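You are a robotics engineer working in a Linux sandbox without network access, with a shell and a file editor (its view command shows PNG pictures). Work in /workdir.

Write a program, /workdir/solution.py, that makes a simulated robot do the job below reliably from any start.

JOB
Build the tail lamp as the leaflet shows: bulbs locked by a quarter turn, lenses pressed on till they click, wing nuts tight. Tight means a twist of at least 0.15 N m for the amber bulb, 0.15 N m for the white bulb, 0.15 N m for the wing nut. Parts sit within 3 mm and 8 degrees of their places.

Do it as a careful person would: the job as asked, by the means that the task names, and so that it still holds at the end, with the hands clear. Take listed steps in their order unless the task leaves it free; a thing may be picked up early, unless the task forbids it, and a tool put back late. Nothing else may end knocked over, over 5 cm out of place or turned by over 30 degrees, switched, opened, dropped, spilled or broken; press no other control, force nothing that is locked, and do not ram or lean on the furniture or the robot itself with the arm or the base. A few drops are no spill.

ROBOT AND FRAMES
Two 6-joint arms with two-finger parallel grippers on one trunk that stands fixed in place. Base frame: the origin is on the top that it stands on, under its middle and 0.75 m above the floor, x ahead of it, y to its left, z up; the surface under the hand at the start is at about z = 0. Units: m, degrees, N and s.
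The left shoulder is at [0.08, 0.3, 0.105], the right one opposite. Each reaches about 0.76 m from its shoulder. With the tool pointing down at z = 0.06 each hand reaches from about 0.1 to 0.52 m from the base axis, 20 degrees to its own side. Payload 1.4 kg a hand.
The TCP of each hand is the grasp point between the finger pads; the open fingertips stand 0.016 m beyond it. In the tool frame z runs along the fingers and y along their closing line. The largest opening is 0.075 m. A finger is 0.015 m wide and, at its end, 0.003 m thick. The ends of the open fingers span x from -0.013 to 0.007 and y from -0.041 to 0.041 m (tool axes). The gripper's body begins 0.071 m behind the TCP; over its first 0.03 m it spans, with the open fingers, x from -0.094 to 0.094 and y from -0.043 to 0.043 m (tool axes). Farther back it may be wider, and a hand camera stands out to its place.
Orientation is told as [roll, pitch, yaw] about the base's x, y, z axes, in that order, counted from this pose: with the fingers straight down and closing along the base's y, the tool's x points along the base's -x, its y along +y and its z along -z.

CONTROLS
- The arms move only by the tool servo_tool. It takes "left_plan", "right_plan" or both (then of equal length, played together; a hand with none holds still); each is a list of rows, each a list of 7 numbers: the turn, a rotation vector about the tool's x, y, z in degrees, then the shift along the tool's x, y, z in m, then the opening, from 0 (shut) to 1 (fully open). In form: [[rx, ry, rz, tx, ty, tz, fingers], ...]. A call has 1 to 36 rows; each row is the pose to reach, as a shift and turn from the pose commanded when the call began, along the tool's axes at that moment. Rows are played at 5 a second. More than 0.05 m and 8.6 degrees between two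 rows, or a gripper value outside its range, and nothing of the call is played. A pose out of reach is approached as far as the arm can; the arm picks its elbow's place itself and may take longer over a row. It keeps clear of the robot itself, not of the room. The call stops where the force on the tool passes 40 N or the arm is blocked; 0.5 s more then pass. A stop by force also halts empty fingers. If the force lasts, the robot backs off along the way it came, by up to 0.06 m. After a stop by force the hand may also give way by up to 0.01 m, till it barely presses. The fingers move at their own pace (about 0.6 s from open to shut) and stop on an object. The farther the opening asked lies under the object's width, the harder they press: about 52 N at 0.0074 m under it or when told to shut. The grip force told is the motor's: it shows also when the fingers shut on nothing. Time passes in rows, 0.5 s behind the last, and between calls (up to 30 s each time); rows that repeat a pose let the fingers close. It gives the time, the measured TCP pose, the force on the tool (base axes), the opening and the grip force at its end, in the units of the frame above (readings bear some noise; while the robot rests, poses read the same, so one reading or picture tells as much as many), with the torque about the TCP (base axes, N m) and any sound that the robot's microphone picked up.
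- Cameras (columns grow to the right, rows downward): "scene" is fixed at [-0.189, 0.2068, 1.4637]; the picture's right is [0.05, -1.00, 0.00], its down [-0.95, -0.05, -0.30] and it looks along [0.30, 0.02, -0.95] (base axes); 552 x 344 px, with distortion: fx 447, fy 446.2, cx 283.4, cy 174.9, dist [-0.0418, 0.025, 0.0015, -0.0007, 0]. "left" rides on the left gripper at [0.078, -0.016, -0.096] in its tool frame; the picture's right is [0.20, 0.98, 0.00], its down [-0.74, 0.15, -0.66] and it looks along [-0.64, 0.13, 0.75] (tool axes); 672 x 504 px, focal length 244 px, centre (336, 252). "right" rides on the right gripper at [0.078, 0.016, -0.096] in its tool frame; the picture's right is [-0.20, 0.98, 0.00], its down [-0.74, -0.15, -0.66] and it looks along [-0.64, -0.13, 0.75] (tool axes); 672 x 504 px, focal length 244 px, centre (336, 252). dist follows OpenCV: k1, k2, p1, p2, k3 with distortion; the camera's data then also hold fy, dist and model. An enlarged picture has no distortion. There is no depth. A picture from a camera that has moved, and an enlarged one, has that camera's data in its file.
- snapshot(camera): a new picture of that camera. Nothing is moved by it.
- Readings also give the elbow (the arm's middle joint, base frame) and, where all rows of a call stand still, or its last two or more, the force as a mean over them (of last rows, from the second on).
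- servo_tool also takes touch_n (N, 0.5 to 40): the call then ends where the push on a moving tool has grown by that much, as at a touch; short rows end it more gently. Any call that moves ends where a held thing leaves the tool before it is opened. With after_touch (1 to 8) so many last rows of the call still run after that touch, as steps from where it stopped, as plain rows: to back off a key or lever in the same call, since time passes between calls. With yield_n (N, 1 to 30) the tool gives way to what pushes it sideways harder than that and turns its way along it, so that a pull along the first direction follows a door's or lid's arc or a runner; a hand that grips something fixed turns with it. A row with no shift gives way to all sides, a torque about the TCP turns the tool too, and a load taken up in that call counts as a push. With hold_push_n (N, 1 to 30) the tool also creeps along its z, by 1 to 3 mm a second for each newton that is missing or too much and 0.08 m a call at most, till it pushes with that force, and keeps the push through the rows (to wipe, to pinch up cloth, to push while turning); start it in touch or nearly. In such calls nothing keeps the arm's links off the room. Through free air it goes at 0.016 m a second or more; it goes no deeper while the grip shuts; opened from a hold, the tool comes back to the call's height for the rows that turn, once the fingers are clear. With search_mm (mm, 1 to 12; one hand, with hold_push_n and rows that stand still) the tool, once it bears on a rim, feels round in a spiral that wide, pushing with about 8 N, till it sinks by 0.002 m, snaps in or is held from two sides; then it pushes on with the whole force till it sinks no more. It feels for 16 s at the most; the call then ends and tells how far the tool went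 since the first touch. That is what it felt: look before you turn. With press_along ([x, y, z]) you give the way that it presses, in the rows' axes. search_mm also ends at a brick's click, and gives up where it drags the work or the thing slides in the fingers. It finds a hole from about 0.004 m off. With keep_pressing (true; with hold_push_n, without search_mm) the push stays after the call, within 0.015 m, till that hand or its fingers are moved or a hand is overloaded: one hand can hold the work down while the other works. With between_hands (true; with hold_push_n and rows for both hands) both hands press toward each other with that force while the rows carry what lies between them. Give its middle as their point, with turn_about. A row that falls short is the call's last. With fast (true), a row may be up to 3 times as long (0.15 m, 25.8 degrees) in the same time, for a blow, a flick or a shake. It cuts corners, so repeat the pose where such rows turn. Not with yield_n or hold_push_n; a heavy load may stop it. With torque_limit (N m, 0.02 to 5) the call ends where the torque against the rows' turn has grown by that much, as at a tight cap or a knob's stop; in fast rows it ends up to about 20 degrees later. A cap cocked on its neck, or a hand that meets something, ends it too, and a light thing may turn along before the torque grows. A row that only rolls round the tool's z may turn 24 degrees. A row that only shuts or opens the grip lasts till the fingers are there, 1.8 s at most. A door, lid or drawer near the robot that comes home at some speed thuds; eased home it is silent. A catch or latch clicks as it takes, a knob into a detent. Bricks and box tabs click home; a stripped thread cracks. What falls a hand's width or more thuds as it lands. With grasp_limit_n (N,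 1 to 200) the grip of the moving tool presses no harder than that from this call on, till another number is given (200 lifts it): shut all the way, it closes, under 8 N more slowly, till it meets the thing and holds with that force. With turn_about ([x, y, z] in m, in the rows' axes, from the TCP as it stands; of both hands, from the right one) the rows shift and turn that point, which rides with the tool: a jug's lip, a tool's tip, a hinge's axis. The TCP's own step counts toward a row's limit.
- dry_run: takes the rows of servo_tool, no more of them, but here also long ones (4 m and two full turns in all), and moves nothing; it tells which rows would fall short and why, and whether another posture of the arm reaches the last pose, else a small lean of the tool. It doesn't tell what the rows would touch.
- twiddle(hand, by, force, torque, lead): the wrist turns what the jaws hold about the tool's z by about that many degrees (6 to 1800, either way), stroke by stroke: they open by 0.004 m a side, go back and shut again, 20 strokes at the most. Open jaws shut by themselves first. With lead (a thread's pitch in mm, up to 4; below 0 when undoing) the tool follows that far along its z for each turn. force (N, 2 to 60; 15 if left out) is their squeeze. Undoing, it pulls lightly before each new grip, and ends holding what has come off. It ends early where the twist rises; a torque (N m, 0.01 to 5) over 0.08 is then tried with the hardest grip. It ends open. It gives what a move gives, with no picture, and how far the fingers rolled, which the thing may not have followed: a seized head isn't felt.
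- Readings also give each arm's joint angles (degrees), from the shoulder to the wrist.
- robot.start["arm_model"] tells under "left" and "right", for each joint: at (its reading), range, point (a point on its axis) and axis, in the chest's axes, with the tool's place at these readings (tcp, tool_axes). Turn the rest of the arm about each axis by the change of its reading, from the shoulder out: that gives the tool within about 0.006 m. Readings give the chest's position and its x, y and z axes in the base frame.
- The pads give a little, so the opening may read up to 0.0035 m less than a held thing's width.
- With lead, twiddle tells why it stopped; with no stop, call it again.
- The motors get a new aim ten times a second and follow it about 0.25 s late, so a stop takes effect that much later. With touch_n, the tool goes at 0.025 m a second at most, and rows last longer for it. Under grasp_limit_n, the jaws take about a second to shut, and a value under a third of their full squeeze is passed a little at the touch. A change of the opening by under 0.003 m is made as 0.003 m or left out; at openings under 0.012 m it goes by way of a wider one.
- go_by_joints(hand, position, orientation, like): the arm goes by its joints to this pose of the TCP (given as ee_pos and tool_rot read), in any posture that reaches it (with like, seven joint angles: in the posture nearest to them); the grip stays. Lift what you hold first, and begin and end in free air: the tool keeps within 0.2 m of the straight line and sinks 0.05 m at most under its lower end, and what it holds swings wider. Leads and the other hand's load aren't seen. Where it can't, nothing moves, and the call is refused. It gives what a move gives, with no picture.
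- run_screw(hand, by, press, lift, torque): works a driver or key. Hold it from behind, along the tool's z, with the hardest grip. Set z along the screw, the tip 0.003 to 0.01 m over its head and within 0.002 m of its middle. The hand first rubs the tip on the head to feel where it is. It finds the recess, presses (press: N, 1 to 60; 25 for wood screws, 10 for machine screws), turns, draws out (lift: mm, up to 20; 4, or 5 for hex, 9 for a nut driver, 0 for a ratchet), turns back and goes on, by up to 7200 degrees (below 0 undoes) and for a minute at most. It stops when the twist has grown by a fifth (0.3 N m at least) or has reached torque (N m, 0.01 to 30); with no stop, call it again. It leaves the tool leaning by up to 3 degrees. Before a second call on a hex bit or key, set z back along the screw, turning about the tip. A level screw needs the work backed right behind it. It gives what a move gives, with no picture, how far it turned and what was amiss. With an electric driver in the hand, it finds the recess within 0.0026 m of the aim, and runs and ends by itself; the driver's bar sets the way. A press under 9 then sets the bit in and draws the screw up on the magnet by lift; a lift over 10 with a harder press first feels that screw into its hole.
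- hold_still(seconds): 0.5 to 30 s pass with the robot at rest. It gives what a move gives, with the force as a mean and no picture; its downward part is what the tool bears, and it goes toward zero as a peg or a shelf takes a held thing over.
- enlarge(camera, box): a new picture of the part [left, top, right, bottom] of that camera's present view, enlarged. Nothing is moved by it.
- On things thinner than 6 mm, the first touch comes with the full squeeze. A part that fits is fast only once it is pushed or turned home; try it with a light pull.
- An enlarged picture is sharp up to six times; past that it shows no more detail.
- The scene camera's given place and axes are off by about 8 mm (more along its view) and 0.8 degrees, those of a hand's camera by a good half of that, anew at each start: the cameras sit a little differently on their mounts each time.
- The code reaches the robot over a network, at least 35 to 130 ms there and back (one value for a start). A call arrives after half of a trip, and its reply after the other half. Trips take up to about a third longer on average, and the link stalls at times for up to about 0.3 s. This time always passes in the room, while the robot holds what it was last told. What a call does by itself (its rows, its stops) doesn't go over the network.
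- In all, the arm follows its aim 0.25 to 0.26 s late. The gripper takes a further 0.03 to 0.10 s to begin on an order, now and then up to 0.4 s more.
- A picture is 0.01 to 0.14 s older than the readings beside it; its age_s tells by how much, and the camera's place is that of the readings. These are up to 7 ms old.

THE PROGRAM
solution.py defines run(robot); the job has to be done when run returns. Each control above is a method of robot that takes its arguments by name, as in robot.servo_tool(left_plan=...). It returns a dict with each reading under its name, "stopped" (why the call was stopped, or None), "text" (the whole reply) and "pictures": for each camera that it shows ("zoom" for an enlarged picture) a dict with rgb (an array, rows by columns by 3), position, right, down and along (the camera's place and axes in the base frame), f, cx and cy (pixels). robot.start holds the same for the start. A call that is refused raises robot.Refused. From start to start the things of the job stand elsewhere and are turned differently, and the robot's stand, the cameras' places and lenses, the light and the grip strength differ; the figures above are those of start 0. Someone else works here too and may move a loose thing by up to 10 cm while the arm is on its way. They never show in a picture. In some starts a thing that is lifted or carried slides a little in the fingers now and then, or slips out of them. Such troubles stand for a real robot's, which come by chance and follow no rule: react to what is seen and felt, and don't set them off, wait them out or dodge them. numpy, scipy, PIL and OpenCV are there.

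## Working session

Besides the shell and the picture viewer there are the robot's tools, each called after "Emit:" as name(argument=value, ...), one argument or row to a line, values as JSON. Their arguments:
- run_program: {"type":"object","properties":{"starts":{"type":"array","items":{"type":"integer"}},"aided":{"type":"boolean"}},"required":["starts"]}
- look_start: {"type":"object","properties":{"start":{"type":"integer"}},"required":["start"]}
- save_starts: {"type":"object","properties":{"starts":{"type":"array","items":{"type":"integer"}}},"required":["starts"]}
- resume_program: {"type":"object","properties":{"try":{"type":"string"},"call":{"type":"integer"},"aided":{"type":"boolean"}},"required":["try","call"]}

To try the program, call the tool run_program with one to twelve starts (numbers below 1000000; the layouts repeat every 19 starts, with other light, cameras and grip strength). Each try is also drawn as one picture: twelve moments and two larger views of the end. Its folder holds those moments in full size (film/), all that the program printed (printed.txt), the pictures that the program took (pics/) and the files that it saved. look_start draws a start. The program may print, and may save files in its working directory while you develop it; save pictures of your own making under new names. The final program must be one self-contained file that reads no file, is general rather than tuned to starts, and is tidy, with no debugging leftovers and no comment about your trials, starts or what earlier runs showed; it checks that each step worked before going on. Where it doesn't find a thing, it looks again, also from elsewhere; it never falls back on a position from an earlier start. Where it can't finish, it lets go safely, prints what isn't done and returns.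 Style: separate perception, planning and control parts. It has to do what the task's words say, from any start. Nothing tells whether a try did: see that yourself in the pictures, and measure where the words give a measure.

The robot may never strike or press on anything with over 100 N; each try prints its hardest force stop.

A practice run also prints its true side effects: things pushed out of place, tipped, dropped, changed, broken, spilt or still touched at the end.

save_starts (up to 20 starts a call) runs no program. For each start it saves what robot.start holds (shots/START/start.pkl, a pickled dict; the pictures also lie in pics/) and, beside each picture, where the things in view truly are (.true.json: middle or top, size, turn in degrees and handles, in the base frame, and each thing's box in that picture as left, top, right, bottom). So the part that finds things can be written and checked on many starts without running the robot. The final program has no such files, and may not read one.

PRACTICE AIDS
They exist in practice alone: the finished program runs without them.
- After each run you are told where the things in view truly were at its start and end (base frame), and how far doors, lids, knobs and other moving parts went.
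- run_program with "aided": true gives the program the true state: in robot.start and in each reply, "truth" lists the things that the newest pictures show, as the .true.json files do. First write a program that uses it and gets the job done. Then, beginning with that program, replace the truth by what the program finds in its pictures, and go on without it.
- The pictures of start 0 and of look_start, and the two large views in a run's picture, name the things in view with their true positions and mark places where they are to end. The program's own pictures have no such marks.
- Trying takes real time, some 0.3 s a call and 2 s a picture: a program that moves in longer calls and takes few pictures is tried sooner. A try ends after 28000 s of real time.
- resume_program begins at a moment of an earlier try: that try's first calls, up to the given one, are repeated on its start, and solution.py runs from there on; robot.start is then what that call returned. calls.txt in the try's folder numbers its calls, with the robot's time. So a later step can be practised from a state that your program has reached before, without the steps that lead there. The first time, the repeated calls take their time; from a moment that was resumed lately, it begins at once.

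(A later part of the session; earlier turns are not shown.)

```bash
cd /workdir && cat src/o_fitter.py src/z_job.py
```

```text
# ======================================================================================
# Control: setting parts in, pressing them home and turning them tight
# ======================================================================================

class Fitter:
    """Works at the housing. Every step is measured against the housing itself."""

    FLEX = 0.17 * MM
    PECKS = [np.zeros(3)] * 2 + [rot(EZ * yaw * DEG) @ EX * 1.4 * MM for yaw in (90, 270, 30, 210, 150, 330)]
    PITCH = {NUT: 1 * MM, AMBER_BULB: 4 * MM, WHITE_BULB: 4 * MM}
    STIFF, TIGHT = 0.25, 0.42

    def __init__(self, planner, eyes, hands):
        self.planner, self.eyes, self.hands = planner, eyes, hands

    def sight(self, arm, y):
        self.eyes.anchor(arm, self.eyes.view(arm, np.array((0, 0.6 * y, FLOOR)), 0.13))
        if arm.load:
            self.eyes.measure_load(arm)

    def line_up(self, arm, seat, mouth):
        """Holds the load just over a pose, so that it gets there when the shoulder alone lowers it."""
        def over(height):
            slope = arm.jacobian(arm.load.pose[:3, 3])[:, 1]
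            return nudged(mouth, slope / slope[5] * height) @ inv(arm.load.pose)

        arm.glide(over(0.004), 0.008, rest=2)
        for _ in range(3):
            self.sight(arm, seat.y)
            before = arm.reading
            arm.settle(over(0.003), arm.load.pose[:3, 3], heading=seat.heading)
            if arm.reading is before:
                break

    def gauge(self, arm, seat, mouth):
        """Sets a nut's rim on the stud's tip, since a picture tells badly how far off so small a part is.

        Gives a function that tells the nut's height from then on by the motors alone.
        """
        load, point = arm.load, arm.load.pose[:3, 3]
        self.line_up(arm, seat, shifted(mouth, arm.tool[:3, 1] * 0.004))
        self.hands.sink(arm, 0.009, point)
        self.hands.push(arm, 3, point, 0.4)
        ray, error = self.eyes.calibration.mount(arm.side)[:3, 3] - point, seat.mouth - apply(arm.tool, point)[2]
        load.pose = load.gripped = shifted(load.pose, ray * np.clip(error, -3 * MM, 3 * MM) / (arm.tool[2, :3] @ ray))
        datum = apply(chain(arm.reading)[0], point)[2] - seat.mouth
        arm.relax()
        self.hands.rise(arm, 0.01)
        return lambda: apply(chain(arm.reading)[0], point)[2] - datum

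    def goes_in(self, arm, seat, height):
        """Lowers the load and pushes; under a push the arm bends, so that the height reads too low."""
        point, inside = arm.load.pose[:3, 3], max(seat.mouth - 0.0035, (seat.mouth + seat.rest) / 2)
        self.hands.sink(arm, 0.007, point)
        for force in seat.pushes:
            self.hands.push(arm, force, point, 0.4)
            if height() + self.FLEX * force < inside:
                return True
        return False

    def set_in(self, arm, seat, yaw):
        """Brings the load down into its seat; where it catches, it is lifted, measured again and tried a little aside."""
        load = arm.load
        self.hands.travel_to(arm, flat(0, seat.y, yaw, seat.approach) @ inv(load.pose))
        self.sight(arm, seat.y)
        arm.glide(flat(0, seat.y, yaw, seat.approach - 0.002) @ inv(load.pose), 0.008)
        mouth, arm.snapped = flat(0, seat.y, yaw, seat.mouth), False
        height = self.gauge(arm, seat, mouth) if seat.kind is NUT else lambda: (arm.tool @ load.pose)[2, 3]
        for peck in self.PECKS:
            self.line_up(arm, seat, shifted(mouth, peck))
            if self.goes_in(arm, seat, height):
                if height() > seat.rest + 0.002:
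                    arm.glide(shifted(arm.tool, EZ * (seat.rest + MM - height())), 0.006, learn=False)
                return
            arm.relax()
            self.hands.rise(arm, 0.01)
        raise Trouble(f"the {seat.kind.name} would not go in")

    def leave(self, arm, seat):
        """Lets go of the load in its seat and lifts the hand off."""
        part = arm.load.part
        arm.relax()
        self.hands.let_go(arm, seat.release)
        part.fast = part.kind in LENSES and arm.snapped
        part.pose, part.fitted = flat(0, seat.y, yaw_of(part.pose), seat.home if part.fast else seat.rest), True
        self.hands.rise(arm, Planner.HOVER)

    def press_till_snap(self, arm, point):
        for force in (8, 14, 20, 26, 32):
            if not arm.snapped:
                self.hands.push(arm, force, point, 0.6)

    def touch_down(self, part, at, opening, yaws):
        """Brings the fingertips of whichever hand suits best just over a point of a part."""
        axes = [tool_axes(yaw * DEG, lean * DEG) for yaw in yaws for lean in (0, 10, 20, 30)]
        arm, tool = self.planner.stance([pose(at + EZ * 0.004 - R[:, 2] * FINGERTIP, R) for R in axes], opening)
        arm.opening = opening
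        self.hands.travel_to(arm, shifted(tool, EZ * Planner.LIFT))
        self.sight(arm, at[1])
        arm.glide(tool, 0.008)
        return arm

    def press_seal(self, part):
        """Presses the seal's two cross bars down with the open fingers."""
        arm = self.touch_down(part, EZ * (part.pose[2, 3] + 0.003), 0.059, (0, 180))
        for force in (5, 12, 20, 28):
            self.hands.push(arm, force, EZ * FINGERTIP)
        arm.relax()
        self.hands.rise(arm, Planner.HOVER)
        return arm

    def press_lens(self, part):
        """Presses on a lens with the fingertips till it clicks."""
        arm = self.touch_down(part, part.pose[:3, 3] + EZ * 0.052, 0.02, range(0, 360, 30))
        arm.snapped = False
        self.press_till_snap(arm, EZ * FINGERTIP)
        arm.relax()
        self.hands.rise(arm, 0.02)
        part.fast = arm.snapped
        return arm

    def stroke(self, part, seat, wanted):
        """Turns a part clockwise in one grip; gives the arm, and whether the part stood tight from the start of it."""
        arm, tools = self.planner.stroke(part, wanted)
        grasp = part.kind.turning_grasps[0]
        arm.opening = grasp.opening
        self.hands.travel_to(arm, shifted(tools[0], EZ * Planner.LIFT))
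        self.eyes.anchor(arm, self.eyes.view(arm, part.pose[:3, 3], 0.08))
        if part.kind.folds and abs(self.eyes.measure_heading(arm, part)) > 14 * DEG:
            return arm, False
        arm.glide(tools[0], 0.008)
        arm.settle(tools[0], tolerance=1.5 * MM, heading=3 * DEG, tries=2)
        self.hands.close_on(arm, part, grasp, 30)
        start, lead = arm.tool, self.PITCH[part.kind] / (2 * np.pi)
        path = [shifted(tool, (start - tools[0])[:3, 3] - EZ * (MM + lead * Planner.STEP * k)) for k, tool in enumerate(tools)]
        try:
            arm.follow(arm.joints_for(np.array(path[1:])), learn=False, torque_limit=self.STIFF)
            stiff = arm.torque[2] > self.STIFF
        except Interrupted:
            stiff = True
        before, after = (np.arctan2(tool[1, 1], tool[0, 1]) for tool in (start, arm.tool))
        turned = (before - after + 0.5) % (2 * np.pi) - 0.5 - stiff * 30 * DEG
        tight = stiff and turned < 20 * DEG and self.resists(arm, part)
        part.pose = flat(0, seat.y, yaw_of(part.pose) - turned, max(seat.home, part.pose[2, 3] - lead * turned))
        arm.relax()
        arm.grip(grasp.opening)
        self.hands.rise(arm, Planner.LIFT)
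        return arm, tight

    def resists(self, arm, part):
        """Whether a gripped part stands against some degrees more with the twist of a tight one."""
        axis, start = pose(part.pose[:3, 3]), arm.tool
        for degrees in (3, 6, 10, 14):
            arm.glide(axis @ flat(0, 0, -degrees * DEG) @ inv(axis) @ start, learn=False, rest=2)
            if arm.torque[2] > self.TIGHT:
                return True
        return False

    def tighten(self, part, seat):
        """Turns a bulb or a nut, stroke by stroke, till it is tight; gives the arm that did it."""
        wanted, strokes = (180 * DEG, 50) if part.kind is NUT else (135 * DEG, 5)
        for _ in range(strokes):
            arm, tight = self.stroke(part, seat, wanted)
            if tight:
                return arm
        raise Trouble(f"the {part.kind.name} does not get tight")


# ======================================================================================
# The job
# ======================================================================================

class Job:
    PATIENCE, SEARCHES = 10, 2

    def __init__(self, robot):
        model, chest = robot.start["arm_model"], np.array(robot.start["chest position"])
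        self.calibration = Calibration({side: (chest + model[side]["point"][0]) * (1, 1, 0) for side in SIDES})
        self.bench = Bench()
        self.arms = {side: Arm(robot, side, self.calibration) for side in SIDES}
        self.eyes = Eyes(robot, self.bench, self.calibration)
        self.scout = Scout(self.bench, self.calibration, self.eyes)
        self.planner = Planner(self.bench, self.calibration, self.arms)
        self.hands = Hands(self.arms, self.planner, self.eyes)
        self.fitter = Fitter(self.planner, self.eyes, self.hands)
        self.to_do = list(SEATS)

    # ---- looking

    def shoot(self, arm):
        return self.scout.shoot(arm, self.planner.other(arm))

    def sweep(self, lean=15 * DEG):
        """Wide pictures of the whole table from both hands."""
        for arm in self.arms.values():
            arm.opening = FULL_OPENING
            self.hands.move(arm, perch(0, 0.17, 0.195, lean))
        return [self.shoot(arm) for arm in self.arms.values() for _ in self.hands.sweep(arm, lean)]

    def glance(self, point):
        """A wide picture from high over a point, if a hand can get there."""
        for arm in sorted(self.arms.values(), key=lambda arm: norm(arm.foot[:3, 3] - point)
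                          - 0.2 * (arm.side in self.hands.working)):
            if self.hands.look_at(arm, point, distances=(0.13, 0.16, 0.2)):
                return [self.shoot(arm)]
        return []

    def survey(self):
        """Finds the housing and all that stands round it, and measures the arms against the housing."""
        shots = [self.shoot(arm) for arm in self.arms.values()] + self.sweep()
        for arm in self.arms.values():
            self.eyes.measure_fingertips(arm)
        if not self.scout.find_housing(shots):
            self.calibration.start_from(np.eye(4))
            shots += self.sweep(30 * DEG)
            if not self.scout.find_housing(shots):
                raise Trouble("the housing was not found")
        self.scout.take_stock(shots)
        for arm in self.arms.values():
            for joints in self.planner.varied_outlooks(arm, EZ * FLOOR, 4):
                if self.hands.reaches(arm, joints):
                    self.eyes.anchor(arm, self.eyes.view(arm))

    def search(self, part):
        """Looks for a part round where it last was; tells whether it was found."""
        shots = []
        for corner in square(part.middle, 0.05)[[0, 2, 1, 3]]:
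            shots += self.glance(np.r_[corner, 0.02])
            if len(shots) > 1 and self.scout.find_again(part, shots):
                return True
        return False

    def search_or_forget(self, part):
        if not self.search(part):
            self.bench.things.remove(part)

    def search_everywhere(self, kind):
        """Looks over the whole table again, then from over each stretch of it; tells whether all of a kind were found."""
        shots = self.sweep()
        self.scout.take_stock(shots)
        if kind in self.scout.missing():
            for x, y in itertools.product((0.25, 0.45), (-0.5, -0.25, 0, 0.25, 0.5)):
                shots += self.glance(apply(self.calibration.base, (x, y, 0.02)))
            self.scout.take_stock(shots)
        if kind in self.scout.missing() and self.scout.decoys:
            self.scout.decoys = []
            self.scout.take_stock(shots)
        return kind not in self.scout.missing()

    def examine(self, part, arm, move):
        """Looks closely at a part and its neighbours, with the hand turned as for the move if there is one."""
        if not self.hands.look_at(arm, part.middle, like=move and arm.joints_for(move.start)):
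            return
        gone = self.scout.review(self.shoot(arm), part.middle)
        viewers = itertools.chain([arm], () if part in gone else self.viewpoints(part.middle, arm))
        seen = any(self.scout.make_out(viewer, part) for viewer in viewers)
        if not seen and part not in gone:
            self.scout.decoys.append(part)
        for thing in gone:
            if thing is not part:
                self.search(thing)
        if not seen:
            self.search_or_forget(part)

    def viewpoints(self, point, first=None):
        """Brings one hand after the other to different outlooks on a point, and yields the arm at each."""
        for arm in sorted(self.arms.values(), key=lambda arm: (arm is not first, norm(arm.foot[:3, 3] - point))):
            for joints in self.planner.varied_outlooks(arm, point, 2):
                if self.hands.reaches(arm, joints):
                    yield arm

    def inspect(self, part, doubt, viewpoints):
        """The pose of a part in the housing from the first viewpoint that shows it; None if none does."""
        poses = (self.eyes.inspect(arm, part, doubt) for arm in viewpoints)
        return next((T for T in poses if T is not None), None)

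    # ---- building

    def perform(self, move, seat):
        """Makes a move; a lens that it brings to its seat is pressed on in the same grip."""
        arm, part = move.arm, move.part
        if isinstance(move, Shove):
            self.hands.shove(move)
            return
        self.hands.take(move)
        if not move.final:
            self.hands.put_down(arm, move.target)
            return
        self.fitter.set_in(arm, seat, yaw_of(move.target))
        try:
            if part.kind in LENSES:
                self.fitter.press_till_snap(arm, arm.load.pose[:3, 3])
        finally:
            self.fitter.leave(arm, seat)

    def fasten(self, part, seat):
        """Presses or turns a part home as its kind needs, and checks that it sits there."""
        arm = self.arms[min(self.hands.working)]
        if part.kind is SEAL:
            arm = self.fitter.press_seal(part)
        elif part.kind.turning_grasps:
            arm = self.fitter.tighten(part, seat)
            part.fast = part.pose[2, 3] < seat.home + 2 * MM
        elif part.kind in LENSES and not part.fast:
            arm = self.fitter.press_lens(part)
        part.pose = flat(0, seat.y, yaw_of(part.pose), seat.home)
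        seen = self.inspect(part, 1.5 * MM, itertools.chain([arm], () if part.fast else self.viewpoints(part.middle)))
        if not (part.fast if seen is None else seat.holds(seen, 1.7 * MM, part.fast)):
            raise Trouble(f"the {part.kind.name} does not sit home in its place")

    def reconsider(self, part, seat):
        """After a mishap at a seat: a part that is not well in it counts as loose again, or as lost."""
        seen = self.inspect(part, 3 * MM, self.viewpoints(part.middle))
        if seen is not None and seat.holds(seen, seat.rest - seat.home + 2 * MM, part.fast):
            part.pose = flat(0, seat.y, yaw_of(seen), np.clip(seen[2, 3], seat.home, seat.rest))
            part.fast = part.fast and seen[2, 3] < seat.home + 2 * MM
        elif part.fast:
            return
        elif seen is not None:
            part.pose, part.fitted = seen, False
        elif not self.search(part):
            self.bench.things.remove(part)
            if not self.search_everywhere(part.kind):
                self.bench.things.append(part)

    def recover(self, seat):
        """Gets the hands clear and empty after a mishap, and finds out where the parts are."""
        for arm in self.arms.values():
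            lost = self.hands.back_off(arm) if arm.side in self.hands.working else None
            if lost and lost.kind is seat.kind and norm(lost.middle[:2] - (0, seat.y)) < 0.02:
                lost.pose, lost.fitted = flat(0, seat.y, yaw_of(lost.pose), seat.rest), True
            elif lost:
                lost.pose = shifted(lost.pose, -EZ * lost.pose[2, 3])
                self.search_or_forget(lost)
            elif arm.load:
                self.hands.put_down(arm, self.planner.stop_for(arm))
        if self.bench.part_in(seat):
            self.reconsider(self.bench.part_in(seat), seat)

    def fill(self, seat):
        """Works at a seat, planning anew after every look, move and mishap, till a part sits home in it."""
        done, failed, examined, shaken, searches = [], [], [], False, 0
        for _ in range(50):
            move = None
            try:
                if shaken:
                    self.recover(seat)
                    examined, shaken = [], False
                if self.bench.part_in(seat):
                    self.fasten(self.bench.part_in(seat), seat)
                    return
                move = self.planner.next_move(seat, done, failed)
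                looks = [(move.part, move.arm)] if move else itertools.product(self.bench.loose(seat.kind),
                                                                               self.arms.values())
                look = next((look for look in looks if look not in examined), None)
                if look:
                    examined.append(look)
                    self.examine(*look, move)
                elif move:
                    self.perform(move, seat)
                    done, examined = done + [move], []
                elif searches < self.SEARCHES:
                    searches += 1
                    self.search_everywhere(seat.kind)
                else:
                    break
            except Trouble:
                failed, shaken = failed + [move], True
                if len(failed) >= self.PATIENCE:
                    raise
        raise Trouble(f"no way was found to bring the {seat.kind.name} to its place")

    def assemble(self):
        while self.to_do:
            self.fill(self.to_do[0])
            self.to_do.pop(0)

    def withdraw(self):
        """Puts down what a hand still holds and parks both arms."""
        for arm in sorted(self.arms.values(), key=lambda arm: arm.side not in self.hands.working):
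            for _ in range(3):
                try:
                    self.hands.back_off(arm)
                    if arm.load:
                        self.hands.put_down(arm, self.planner.stop_for(arm))
                    self.hands.park(arm, self.planner.other(arm).joints)
                    break
                except Trouble as trouble:
                    print(f"The {arm.side} arm is not clear yet: {trouble}.")


def run(robot):
    job = Job(robot)
    try:
        job.survey()
        job.assemble()
        print("The tail lamp is built.")
    except Exception as trouble:
        print(f"Stopped: {trouble}. Not fitted: {', '.join(seat.kind.name for seat in job.to_do)}.")
    finally:
        job.withdraw()
```

```bash
cd /workdir && cat src/d_models.py
```

```text
# ======================================================================================
# Models of the gripper, the station and the parts
# ======================================================================================

FULL_OPENING = 0.075
FINGERTIP, PAD = 0.016, 0.007
# Cuts through a finger, in mm: height over its tip, least and greatest x, inner and outer face from the pad.
FINGER_CUTS = MM * np.array([(0, -3.8, 3.7, 0.6, 2.0), (2, -6.5, 6.3, 0, 2.9), (20, -20, 6.5, 0, 6),
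                             (44, -39, 7, 1, 13.5), (58, -65, 7, 1.5, 22), (71, -88, 8, 2, 30)])


def finger_solids(side):
    def cut(height, back, front, inner, outer):
        return [(x, side * y, FINGERTIP - height) for x in (back, front) for y in (inner, outer)]
    cuts = [cut(*row) for row in FINGER_CUTS]
    return [Solid(sum(cuts[:3], []), "finger")] + [Solid(a + b, "finger", False) for a, b in zip(cuts[2:], cuts[3:])]


FINGERS = {side: finger_solids(side) for side in (-1, 1)}
PALM = [Solid(slab(0.045, 0.056, -0.1, -0.064, -0.04), "finger", False)]


def gripper_scene(width):
    """The gripper's solids in the tool frame."""
    return [(pose(EY * side * width / 2), solids) for side, solids in FINGERS.items()] + [(np.eye(4), PALM)]


def gripper_balls(width):
    """Balls that fill the gripper, in the tool frame; those far from the fingertips have room to spare."""
    rows = []
    for height in MM * np.array([1.5, 7, 14, 22, 31, 41, 52, 63]):
        back, front, _, outer = (np.interp(height, FINGER_CUTS[:, 0], FINGER_CUTS[:, k]) for k in range(1, 5))
        back, front, radius = min(back, -PAD), max(front, PAD), outer / 2
        rows += [beads((back + radius, side * (width / 2 + radius), FINGERTIP - height),
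                       (front - radius, side * (width / 2 + radius), FINGERTIP - height),
                       radius + height / 30, max(5 * MM, 1.6 * radius)) for side in (-1, 1)]
    rows += [beads((-0.078, y, -0.074), (-0.006, y, -0.074), 0.02, 0.025) for y in (-0.04, -0.014, 0.014, 0.04)]
    rows += [beads((-0.044, 0, -0.105), (-0.044, 0, -0.135), 0.038, 0.03),
             beads((0.0, 0, -0.12), (0.06, 0, -0.108), 0.018, 0.02),
             beads((0.086, -0.016, -0.105), (0.086, 0.016, -0.105), 0.024, 0.04)]
    return np.vstack(rows)


def guarded_balls(side, width):
    """The hand with the room round it that the robot keeps clear of its own body."""
    outward = -1 if side == "left" else 1
    body = MM * np.array([(85, 18 * outward, -112, 39), (42, 10 * outward, -114, 33), (-45, 0, -172, 54), (-34, 0, -78, 68)])
    finger = MM * np.array([(0, 1, 3, 34), (-34, 5, -33, 38), (-77, 10, -64, 44), (-4, 15, -60, 39)]) + (0, width / 2, 0, 0)
    return np.vstack([body, finger, finger * (1, -1, 1, 1)])


# The world is the housing's frame: origin on the table under its middle, y toward the amber end, z up.
BOARD_TOP, FLOOR, WALL_TOP, SOCKET_TOP, STUD_TOP = 0.018, 0.032, 0.042, 0.046, 0.045
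SOCKETS, STUDS = (0.062, 0.0, -0.062), (0.126, -0.126)
WALL_CUT = [(0.0035, FLOOR - MM), (0.0035, 0.04), (0.002, 0.0419), (0, 0.0419), (0, FLOOR - MM)]
CABLE_WAY = MM * np.array([(33, -70, 24), (48, -69, 19), (60, -80, 6), (70, -105, 3), (70, -135, 4)])
CABLE = [Solid(slab(0.008, 0.012, 0, 0.011, 0.07, -0.147), "white", False),
         *(Solid(rod(a, b, 0.0024), "dark", False) for a, b in zip(CABLE_WAY, CABLE_WAY[1:]))]
HOUSING = [
    *CABLE,
    Solid(bevelled(0.0477, 0.1498, 0, BOARD_TOP), "wood"),
    Solid(bevelled(0.0197, 0.1418, BOARD_TOP, FLOOR), "dark"),
    Solid(bevelled(0.0327, 0.0947, BOARD_TOP, FLOOR), "dark"),
    *(Solid([(side * (0.032 - inset), y, z) for inset, z in WALL_CUT for y in (-0.094, 0.094)], "dark")
      for side in (-1, 1)),
    *(Solid([(x, side * (0.094 - inset), z) for inset, z in WALL_CUT for x in (-0.032, 0.032)], "dark")
      for side in (-1, 1)),
    *(Solid(lathe([(0.01, FLOOR), (0.01, SOCKET_TOP)], y=y), "brass") for y in SOCKETS),
    *(Rim(0.01, SOCKET_TOP, (0.7, 0), y) for y in SOCKETS), *(Rim(0.0079, 0.045, (-0.7, 0.7), y) for y in SOCKETS),
    *(Solid(lathe([(0.0029, FLOOR), (0.0029, 0.0437), (0.002, STUD_TOP)], y=y, sides=12), "brass") for y in STUDS),
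]
HOUSING_BLOCKS = [
    block(0.048, 0.15, -0.02, BOARD_TOP), block(0.02, 0.142, 0, FLOOR), block(0.033, 0.095, 0, FLOOR),
    *(block(0.0015, 0.094, 0, WALL_TOP, x=x) for x in (-0.0305, 0.0305)),
    *(block(0.032, 0.0015, 0, WALL_TOP, y=y) for y in (-0.0925, 0.0925)),
    *(post(0.01, 0, SOCKET_TOP, y=y) for y in SOCKETS), *(post(0.003, 0, STUD_TOP, y=y) for y in STUDS),
    block(0.008, 0.012, 0, 0.011, 0.07, -0.147), *(beam(a, b, 0.003) for a, b in zip(CABLE_WAY, CABLE_WAY[1:])),
]
ROBOT_BLOCKS = [post(0.06, -0.02, 0.09), post(0.05, 0, 0.7, x=-0.01)]
FOOT_BLOCKS = [block(0.04, 0.102, -0.02, 0.012), post(0.04, 0, 0.07), post(0.062, 0.055, 0.15)]
# What the robot by itself keeps the guarded balls of a hand off.
TRUNK_FENCE, FOOT_FENCE, SHOULDER_FENCE = post(0.035, -0.05, 0.04), block(0.016, 0.086, -0.05, 0.046), post(0.04, 0.075, 0.135)


def arm_blocks(arm, joints=None):
    T, points, _ = chain(arm.joints if joints is None else joints)
    points, tool = apply(arm.foot, points), arm.foot @ T
    return [beam(a, b, 0.05) for a, b in zip(points[1:4], points[2:5])] + [
        Block(tool @ pose((-0.005, 0, -0.09)), (0.11, 0.07, 0.11), 0.03)]


def tool_axes(yaw, lean=0.0):
    """Fingers down, turned by yaw, then leant about the closing line; a positive lean lowers the camera."""
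    return rot(EZ * yaw) @ TOOL_DOWN @ rot(EY * -lean)


@dataclass
class Grasp:
    """The tool's pose in a part's frame, the width that it holds and the opening on the way there."""
    tool: np.ndarray
    width: float
    opening: float
    fitting: bool = True
    cost: float = 0.0


def pinch(at, depth, yaw, lean, width, opening, bank=0, aside=0.0, rest=np.eye(4), **more):
    """A grasp whose pads meet at a point, with the fingertips so far beyond it and so far aside.

    Angles are in degrees and count from the upright as the part lies in the given rest.
    """
    axes = rest[:3, :3].T @ tool_axes(yaw * DEG, lean * DEG) @ rot(EX * bank * DEG)
    return Grasp(pose(at - axes @ (aside - depth / 6, 0, FINGERTIP - depth), axes), width, opening, **more)


@dataclass(eq=False)
class Kind:
    """A kind of thing. Its frame has the origin in the middle of its underside as it is fitted, z up.

    It is looked for in its rests, and may be put down in its stops. Only parts have grasps.
    A part that is screwed in also has grasps to turn it with, in the order of their lean.
    """
    name: str
    solids: list
    blocks: list
    folds: int
    balls: np.ndarray = None
    grasps: list = ()
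    squeeze: float = 0.0
    rests: list = (np.eye(4),)
    stops: list = (np.eye(4),)
    standing_solids: list = None
    front: list = None
    turning_grasps: list = ()

    def __post_init__(self):
        points = np.vstack([solid.points for solid in self.solids])
        self.middle = (points.min(0) + points.max(0)) / 2
        self.reach = norm(points - self.middle).max()

    def looks(self, T):
        return self.standing_solids if self.standing_solids and tilt_of(T) < 45 * DEG else self.solids

    def period(self, T):
        """After what turn about the upright it looks the same again."""
        return 2 * np.pi if tilt_of(T) > 30 * DEG else 2 * np.pi / self.folds if self.folds else 0.0

    def headings(self, T, step):
        """T turned about the upright through the origin, step by step, till it looks the same again."""
        return [flat(0, 0, yaw) @ T for yaw in np.arange(0, max(self.period(T) - DEG, DEG), step)]

    def twins(self, T):
        """The poses in which the part looks the same as in T; no folds means that it is round."""
        if not self.folds and tilt_of(T) > 30 * DEG:
            across = unit(np.cross(EZ, T[:3, 2]))
            return np.array([pose(T[:3, 3], np.c_[np.cross(y, T[:3, 2]), y, T[:3, 2]]) for y in (across, -across)])
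        count = self.folds or 24
        return np.array([T @ flat(0, 0, 2 * np.pi * k / count) for k in range(count)])

    @staticmethod
    def teeters(T):
        return 10 * DEG < tilt_of(T) < 30 * DEG

    def settled(self, T):
        """How a part comes to rest that is let go on the table: from a small tilt it rights itself."""
        return flat(*T[:2, 3], yaw_of(T)) if self.teeters(T) else T


def seal_kind():
    bars = [(0.0022, 0.087, x, 0) for x in (-0.026, 0.026)] + [(0.025, 0.0022, 0, y) for y in (-0.088, 0.088)]
    bars += [(0.027, 0.0073, 0, y) for y in (-0.031, 0.031)]
    rim = [(-0.026, -0.088, 0.0015), (0.026, -0.088, 0.0015), (0.026, 0.088, 0.0015), (-0.026, 0.088, 0.0015)]
    return Kind("seal", [Solid(slab(a, b, 0, 0.003, x, y), "rubber") for a, b, x, y in bars],
                [block(a, b, 0, 0.003, x, y) for a, b, x, y in bars], 2,
                np.vstack([beads(a, b, 0.002, 0.015) for a, b in zip(rim, rim[1:] + rim[:1])]),
                [pinch((0, y, 0.0015), depth, 0, lean, 0.014, 0.026, cost=cost) for depth, cost in ((0.004, 0), (0.0005, 8))
                 for y in (-0.031, 0.031) for lean in (0, 10, 20, 30)], 30, [pose(EZ * 0.012), np.eye(4)])


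def reflector_kind():
    ring = lathe([(0.016, 0.007)], sides=10)
    looks = [Solid(lathe([(0.023, 0), (0.023, 0.014)]), "steel", False), Rim(0.023, 0.014), Rim(0.0218, 0.014),
             Rim(0.0104, 0.003, (-0.69, 0.72)), Rim(0.023, 0, (1, 0))]
    return Kind("reflector", looks, [post(0.023, 0, 0.014)], 0, np.c_[ring, np.full(10, 0.007)],
                [pinch((0, 0, 0.0105), 0.0042 - abs(lean) / 3e4, 0, lean, 0.046, 0.062, fitting=abs(lean) < 20)
                 for lean in (0, 15, -15, 30, -30, 42)], 30)


def bulb_kind(colour):
    neck = MM * np.array([(7.3, 16), (8.3, 19.1)])
    globe = MM * np.array([(8.3, 19.1), (11.7, 25), (12.95, 31), (12.4, 37), (9.3, 42.5), (5.3, 45), (1, 46)])
    cap = MM * np.array([(6.6, 0.4), (7.4, 1.2), (7.4, 16)])
    glass = [Solid(lathe(neck), colour), Solid(lathe(globe), colour), Rim(0.0074, 0.016, (1, 0))]
    lying, centre = pose((-0.0227, 0, 0.0073), rot(EY * 80 * DEG)), EZ * 0.033
    grasps = [pinch(centre, 0.008, 0, lean, 0.026, 0.042, cost=float(-70 < lean < -15))
              for lean in (0, 15, -15, 30, -30, 38, -38, 44, -44, 52, -52, 60, -60, 80, -80, 100, -100, 115, -115)]
    cramped = dict(rest=lying, fitting=False, cost=1.5)
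    for lean in (0, 20, -20):
        grasps += [pinch(centre, 0.005, yaw, lean, 0.026, 0.035, bank, **cramped)
                   for yaw in (0, 30, 150, 180, 210, 330) for bank in (0, 18, -18)]
        grasps += [pinch(EZ * 0.023, 0.005, yaw, lean, 0.046, 0.056, **cramped) for yaw in (90, 270)]
        grasps += [pinch(EZ * 0.007, 0.005, 180, lean, 0.015, 0.024, **cramped)]
    return Kind(colour + " bulb", glass + [Solid(lathe(cap), "steel", False)],
                [post(0.0075, 0, 0.02), post(0.013, 0.023, 0.044)], 0,
                np.array([(*centre, 0.013), (0, 0, 0.018, 0.0075), (0, 0, 0.007, 0.007)]), grasps, 25,
                [lying, pose(EZ * 0.004)], [lying], glass + [Solid(lathe(cap), "steel")],
                turning_grasps=[pinch(centre, 0.008, 0, lean, 0.026, 0.04) for lean in range(-12, 25, 4)])


def lens_kind(colour):
    cap = np.vstack([slab(half, half, 0.046, top, corner=0.003)
                     for half, top in MM * np.array([(27.75, 48), (27.15, 49.9), (25.7, 50.7)])])
    walls = Solid(slab(0.02775, 0.02775, 0, 0.046, corner=0.003), "frosted" if colour == "white" else colour)
    corners = np.array(list(itertools.product((-0.021, 0, 0.021), (-0.021, 0, 0.021), (0.008, 0.026, 0.044))))
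    return Kind(colour + " lens", [walls, Solid(cap, colour)], [block(0.028, 0.028, 0, 0.052, corner=0.003)], 4,
                np.c_[corners, np.full(27, 0.008)],
                [pinch((0, 0, 0.038), 0.012, 0, lean, 0.056, FULL_OPENING, fitting=abs(lean) < 20)
                 for lean in (0, 15, -15, 30, -30, 45, -45, 55)], 45)


def guard_kind():
    bends = [(0.1035, 0.002), (0.098, 0.0076), (0.098, 0.055), (0.0922, 0.061)]
    line = bends + [(-y, z) for y, z in bends[::-1]]
    wires = [((x, *a), (x, *b)) for x in (-0.014, 0.014) for a, b in zip(line, line[1:])]
    wires += [((-0.014, y, 0.061), (0.014, y, 0.061)) for y in (-0.031, 0.031)]
    soles = [beads((-0.015, y, 0.0025), (0.015, y, 0.0025), 0.0025, 0.01) for y in (-0.136, -0.118, 0.118, 0.136)]
    grasps = [pinch((0, 0, 0.061), 0.0045, 0, lean, 0.066, FULL_OPENING) for lean in (0, 12)]
    grasps += [pinch((0, y, 0.061), 0.009, 90, lean, 0.032, 0.056, fitting=False, cost=abs(y) * 20)
               for y in (0, -0.045, 0.045, -0.075, 0.075) for lean in (0, 20, 40)]
    return Kind("guard", [Solid(slab(0.018, 0.02, 0, 0.003, y=y, corner=0.002), "yellow") for y in (-0.118, 0.118)]
                + [Solid(rod(a, b, 0.002), "yellow") for a, b in wires],
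                [block(0.018, 0.02, 0, 0.003, y=y) for y in (-0.118, 0.118)]
                + [block(0.0175, 0.1015, 0, 0.057, corner=0.003), block(0.0175, 0.097, 0, 0.064)],
                2, np.vstack(soles + [beads(a, b, 0.002, 0.016) for a, b in wires]), grasps, 45)


def nut_kind():
    wing = MM * np.array([(6, 1.7), (11, 4), (15.9, 10.9), (15.8, 15.7), (13, 17.6), (9.2, 16.6), (5, 9.8)])

    def wings(corners, faces):
        return [Solid([(side * x, y, z) for x, z in corners for y in faces], "steel") for side in (-1, 1)]

    lying = wings(wing, (0.0013, 0.0015)) + [Solid(lathe([(0.0065, 0), (0.0065, 0.0102)]), "steel")]
    standing = wings(wing[3:], (-0.0015, 0.0015)) + [Solid(lathe([(0.0065, 0.0099), (0.0065, 0.0102)]), "steel")]
    grasps = [pinch((0, 0, 0.007), 0.004 - abs(lean) / 2e4, 0, lean, 0.013, 0.026) for lean in (0, 15, -15, 28, -28)]
    # On its side a nut may have one wing tip on the table, so the lowest corner of the pads goes there.
    tips = {0: (2.5, 0), 20: (2.5, 0), -20: (2.5, 0), 54: (4.0, -2.2), -54: (4.0, 3.5), 60: (4.2, -2.2), -60: (4.2, 3.5),
            75: (4.5, -0.9), -75: (4.5, 2.4), 90: (5.5, 0.9), -90: (5.5, 0.9), 110: (4.3, 2.9), -110: (4.3, -1.5)}
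    grasps += [pinch((0, 0, 0.013), depth * MM, 90, lean, 0.032, 0.043, aside=aside * MM, fitting=False)
               for lean, (depth, aside) in tips.items()]
    rests = [pose((0, 0.009, 0.0065), rot(EX * 90 * DEG)), np.eye(4)]
    return Kind("wing nut", lying, [post(0.0065, 0, 0.01), block(0.016, 0.0015, 0.004, 0.0176)], 2,
                np.array([(0, 0, 0.0055, 0.0055), (0.012, 0, 0.013, 0.004), (-0.012, 0, 0.013, 0.004)]), grasps, 25,
                rests, rests + [pose(EZ * 0.0025, rot(EX * 22 * DEG))], standing,
                turning_grasps=[pinch(EZ * 0.008, 0.003 - abs(lean) / 5e4, 0, lean, 0.013, 0.02) for lean in range(-8, 37, 4)])


def leaflet_kind():
    """A board that leans back on a stand; the origin is the middle of its lower edge."""
    lean = rot(EY * 27 * DEG)
    tent = [(x, y, z) for x, z in ((0, 0), (0, 0.004), (0.133, 0.265), (0.193, 0)) for y in (-0.21, 0.21)]
    blocks = [Block(pose(lean @ (0.028, 0, 0.149), lean), (0.03, 0.213, 0.151)), block(0.04, 0.213, 0, 0.2, 0.153)]
    front = [Solid([(x, y + side, z) for x, z in ((0, 0), (0, 0.004), (0.05, 0.102), (0.05, 0)) for side in (-0.07, 0.07)],
                   "paper") for y in (-0.14, 0, 0.14)]
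    return Kind("leaflet", front + [Solid(tent, "paper", False)], blocks, 1, front=[Solid(tent[:6], "paper")])


def seal_rest_kind():
    pieces = [(0.031, 0.07, 0, 0.004, 0, 0)] + [(0.031, 0.004, 0, 0.012, 0, y) for y in (-0.0575, 0.0575)]
    return Kind("seal rest", [Solid(slab(*piece), "wood") for piece in pieces], [block(*piece) for piece in pieces], 2)


LAMP = Kind("housing", HOUSING, HOUSING_BLOCKS, 2)
HOLDER = Kind("bulb holder", [Solid(bevelled(0.0783, 0.0185, 0, 0.0155), "wood")], [block(0.0785, 0.0185, 0, 0.0157)], 2)
LEAFLET, SEAL_REST = leaflet_kind(), seal_rest_kind()
SEAL, REFLECTOR, GUARD, NUT = seal_kind(), reflector_kind(), guard_kind(), nut_kind()
AMBER_BULB, WHITE_BULB = bulb_kind("amber"), bulb_kind("white")
AMBER_LENS, RED_LENS, WHITE_LENS = LENSES = lens_kind("amber"), lens_kind("red"), lens_kind("white")


@dataclass
class Seat:
    """Where a part belongs. The heights are those of its underside on the way in."""
    kind: Kind
    y: float
    approach: float  # clear over what is already there
    mouth: float  # where it can first catch on something
    rest: float  # set in
    home: float  # pressed or screwed down
    heading: float  # how exactly it has to be turned on the way in
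    release: float  # the opening that lets go of it there
    pushes: tuple = (3, 6, 10)  # the forces that are tried to get it in

    def goals(self):
        """The poses in which the part can be let go there; a nut may face any way."""
        yaws = np.arange(0, np.pi - DEG, 15 * DEG) if self.kind is NUT else [0.0]
        return [flat(0, self.y, yaw, self.rest + 2 * MM) for yaw in yaws]

    def holds(self, T, height, fast):
        """Whether a part seen in this pose sits here, at most so high over its home.

        Where it was heard or felt to lock, the picture need not agree as closely.
        """
        middle, leniency = apply(T, self.kind.middle) - self.kind.middle - (0, self.y, self.home), 1 + fast
        return (norm(middle[:2]) < 3 * MM * leniency and middle[2] < height * leniency
                and tilt_of(T) < min(8 * DEG, 0.004 / self.kind.reach) * leniency)


SEATS = [
    Seat(SEAL, 0.0, 0.056, 0.041, 0.0345, FLOOR, 0.4 * DEG, 0.022, (3, 6, 10, 16, 22, 28)),
    *(Seat(REFLECTOR, y, 0.062, SOCKET_TOP, FLOOR, FLOOR, 5 * DEG, 0.052) for y in SOCKETS),
    *(Seat(kind, y, 0.062, SOCKET_TOP, 0.0355, 0.0345, 5 * DEG, 0.04)
      for kind, y in zip((AMBER_BULB, WHITE_BULB, WHITE_BULB), SOCKETS)),
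    *(Seat(kind, y, 0.092, 0.046, 0.038, 0.035, 0.7 * DEG, 0.066) for kind, y in zip(LENSES, SOCKETS)),
    Seat(GUARD, 0.0, 0.08, STUD_TOP, FLOOR, FLOOR, 0.2 * DEG, FULL_OPENING),
    *(Seat(NUT, y, 0.068, STUD_TOP, 0.041, 0.035, 3 * DEG, 0.021, (3, 6)) for y in STUDS),
]


@dataclass(eq=False)
class Thing:
    """Something on the bench. A part is fitted once it is left in its seat, and fast once it is locked there."""
    kind: Kind
    pose: np.ndarray
    fitted: bool = False
    fast: bool = False

    @property
    def middle(self):
        return apply(self.pose, self.kind.middle)

    def gap_to(self, blocks, shift=(0, 0, 0)):
        centres = apply(self.pose, self.kind.balls[:, :3]) + shift
        return min((piece.distance(centres) - self.kind.balls[:, 3]).min() for piece in blocks)


@dataclass
class Load:
    """A part in the fingers: where it was taken, and its pose in the tool's frame as gripped and as last seen."""
    part: Thing
    grasp: Grasp
    origin: np.ndarray
    gripped: np.ndarray
    pose: np.ndarray
    width: float


class Bench:
    """What is known to stand on the table, and what else has to be kept clear of."""

    def __init__(self):
        self.housing = Thing(LAMP, np.eye(4))
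        self.things = [self.housing]
        self.top, self.clutter = None, []

    def changed(self, without, *added):
        bench = copy.copy(self)
        bench.things = [thing for thing in self.things if thing is not without] + list(added)
        return bench

    def loose(self, kind=None):
        return [thing for thing in self.things if thing.kind.grasps and not thing.fitted and kind in (None, thing.kind)]

    def part_in(self, seat):
        return next((thing for thing in self.things if thing.fitted and thing.kind is seat.kind
                     and abs(thing.pose[1, 3] - seat.y) < 0.01), None)

    def scene(self, *without):
        return [(thing.pose, thing.kind.looks(thing.pose)) for thing in self.things if thing not in without]

    def blocks(self, *without):
        return self.clutter + [piece.placed(thing.pose) for thing in self.things if thing not in without
                               for piece in thing.kind.blocks]
```

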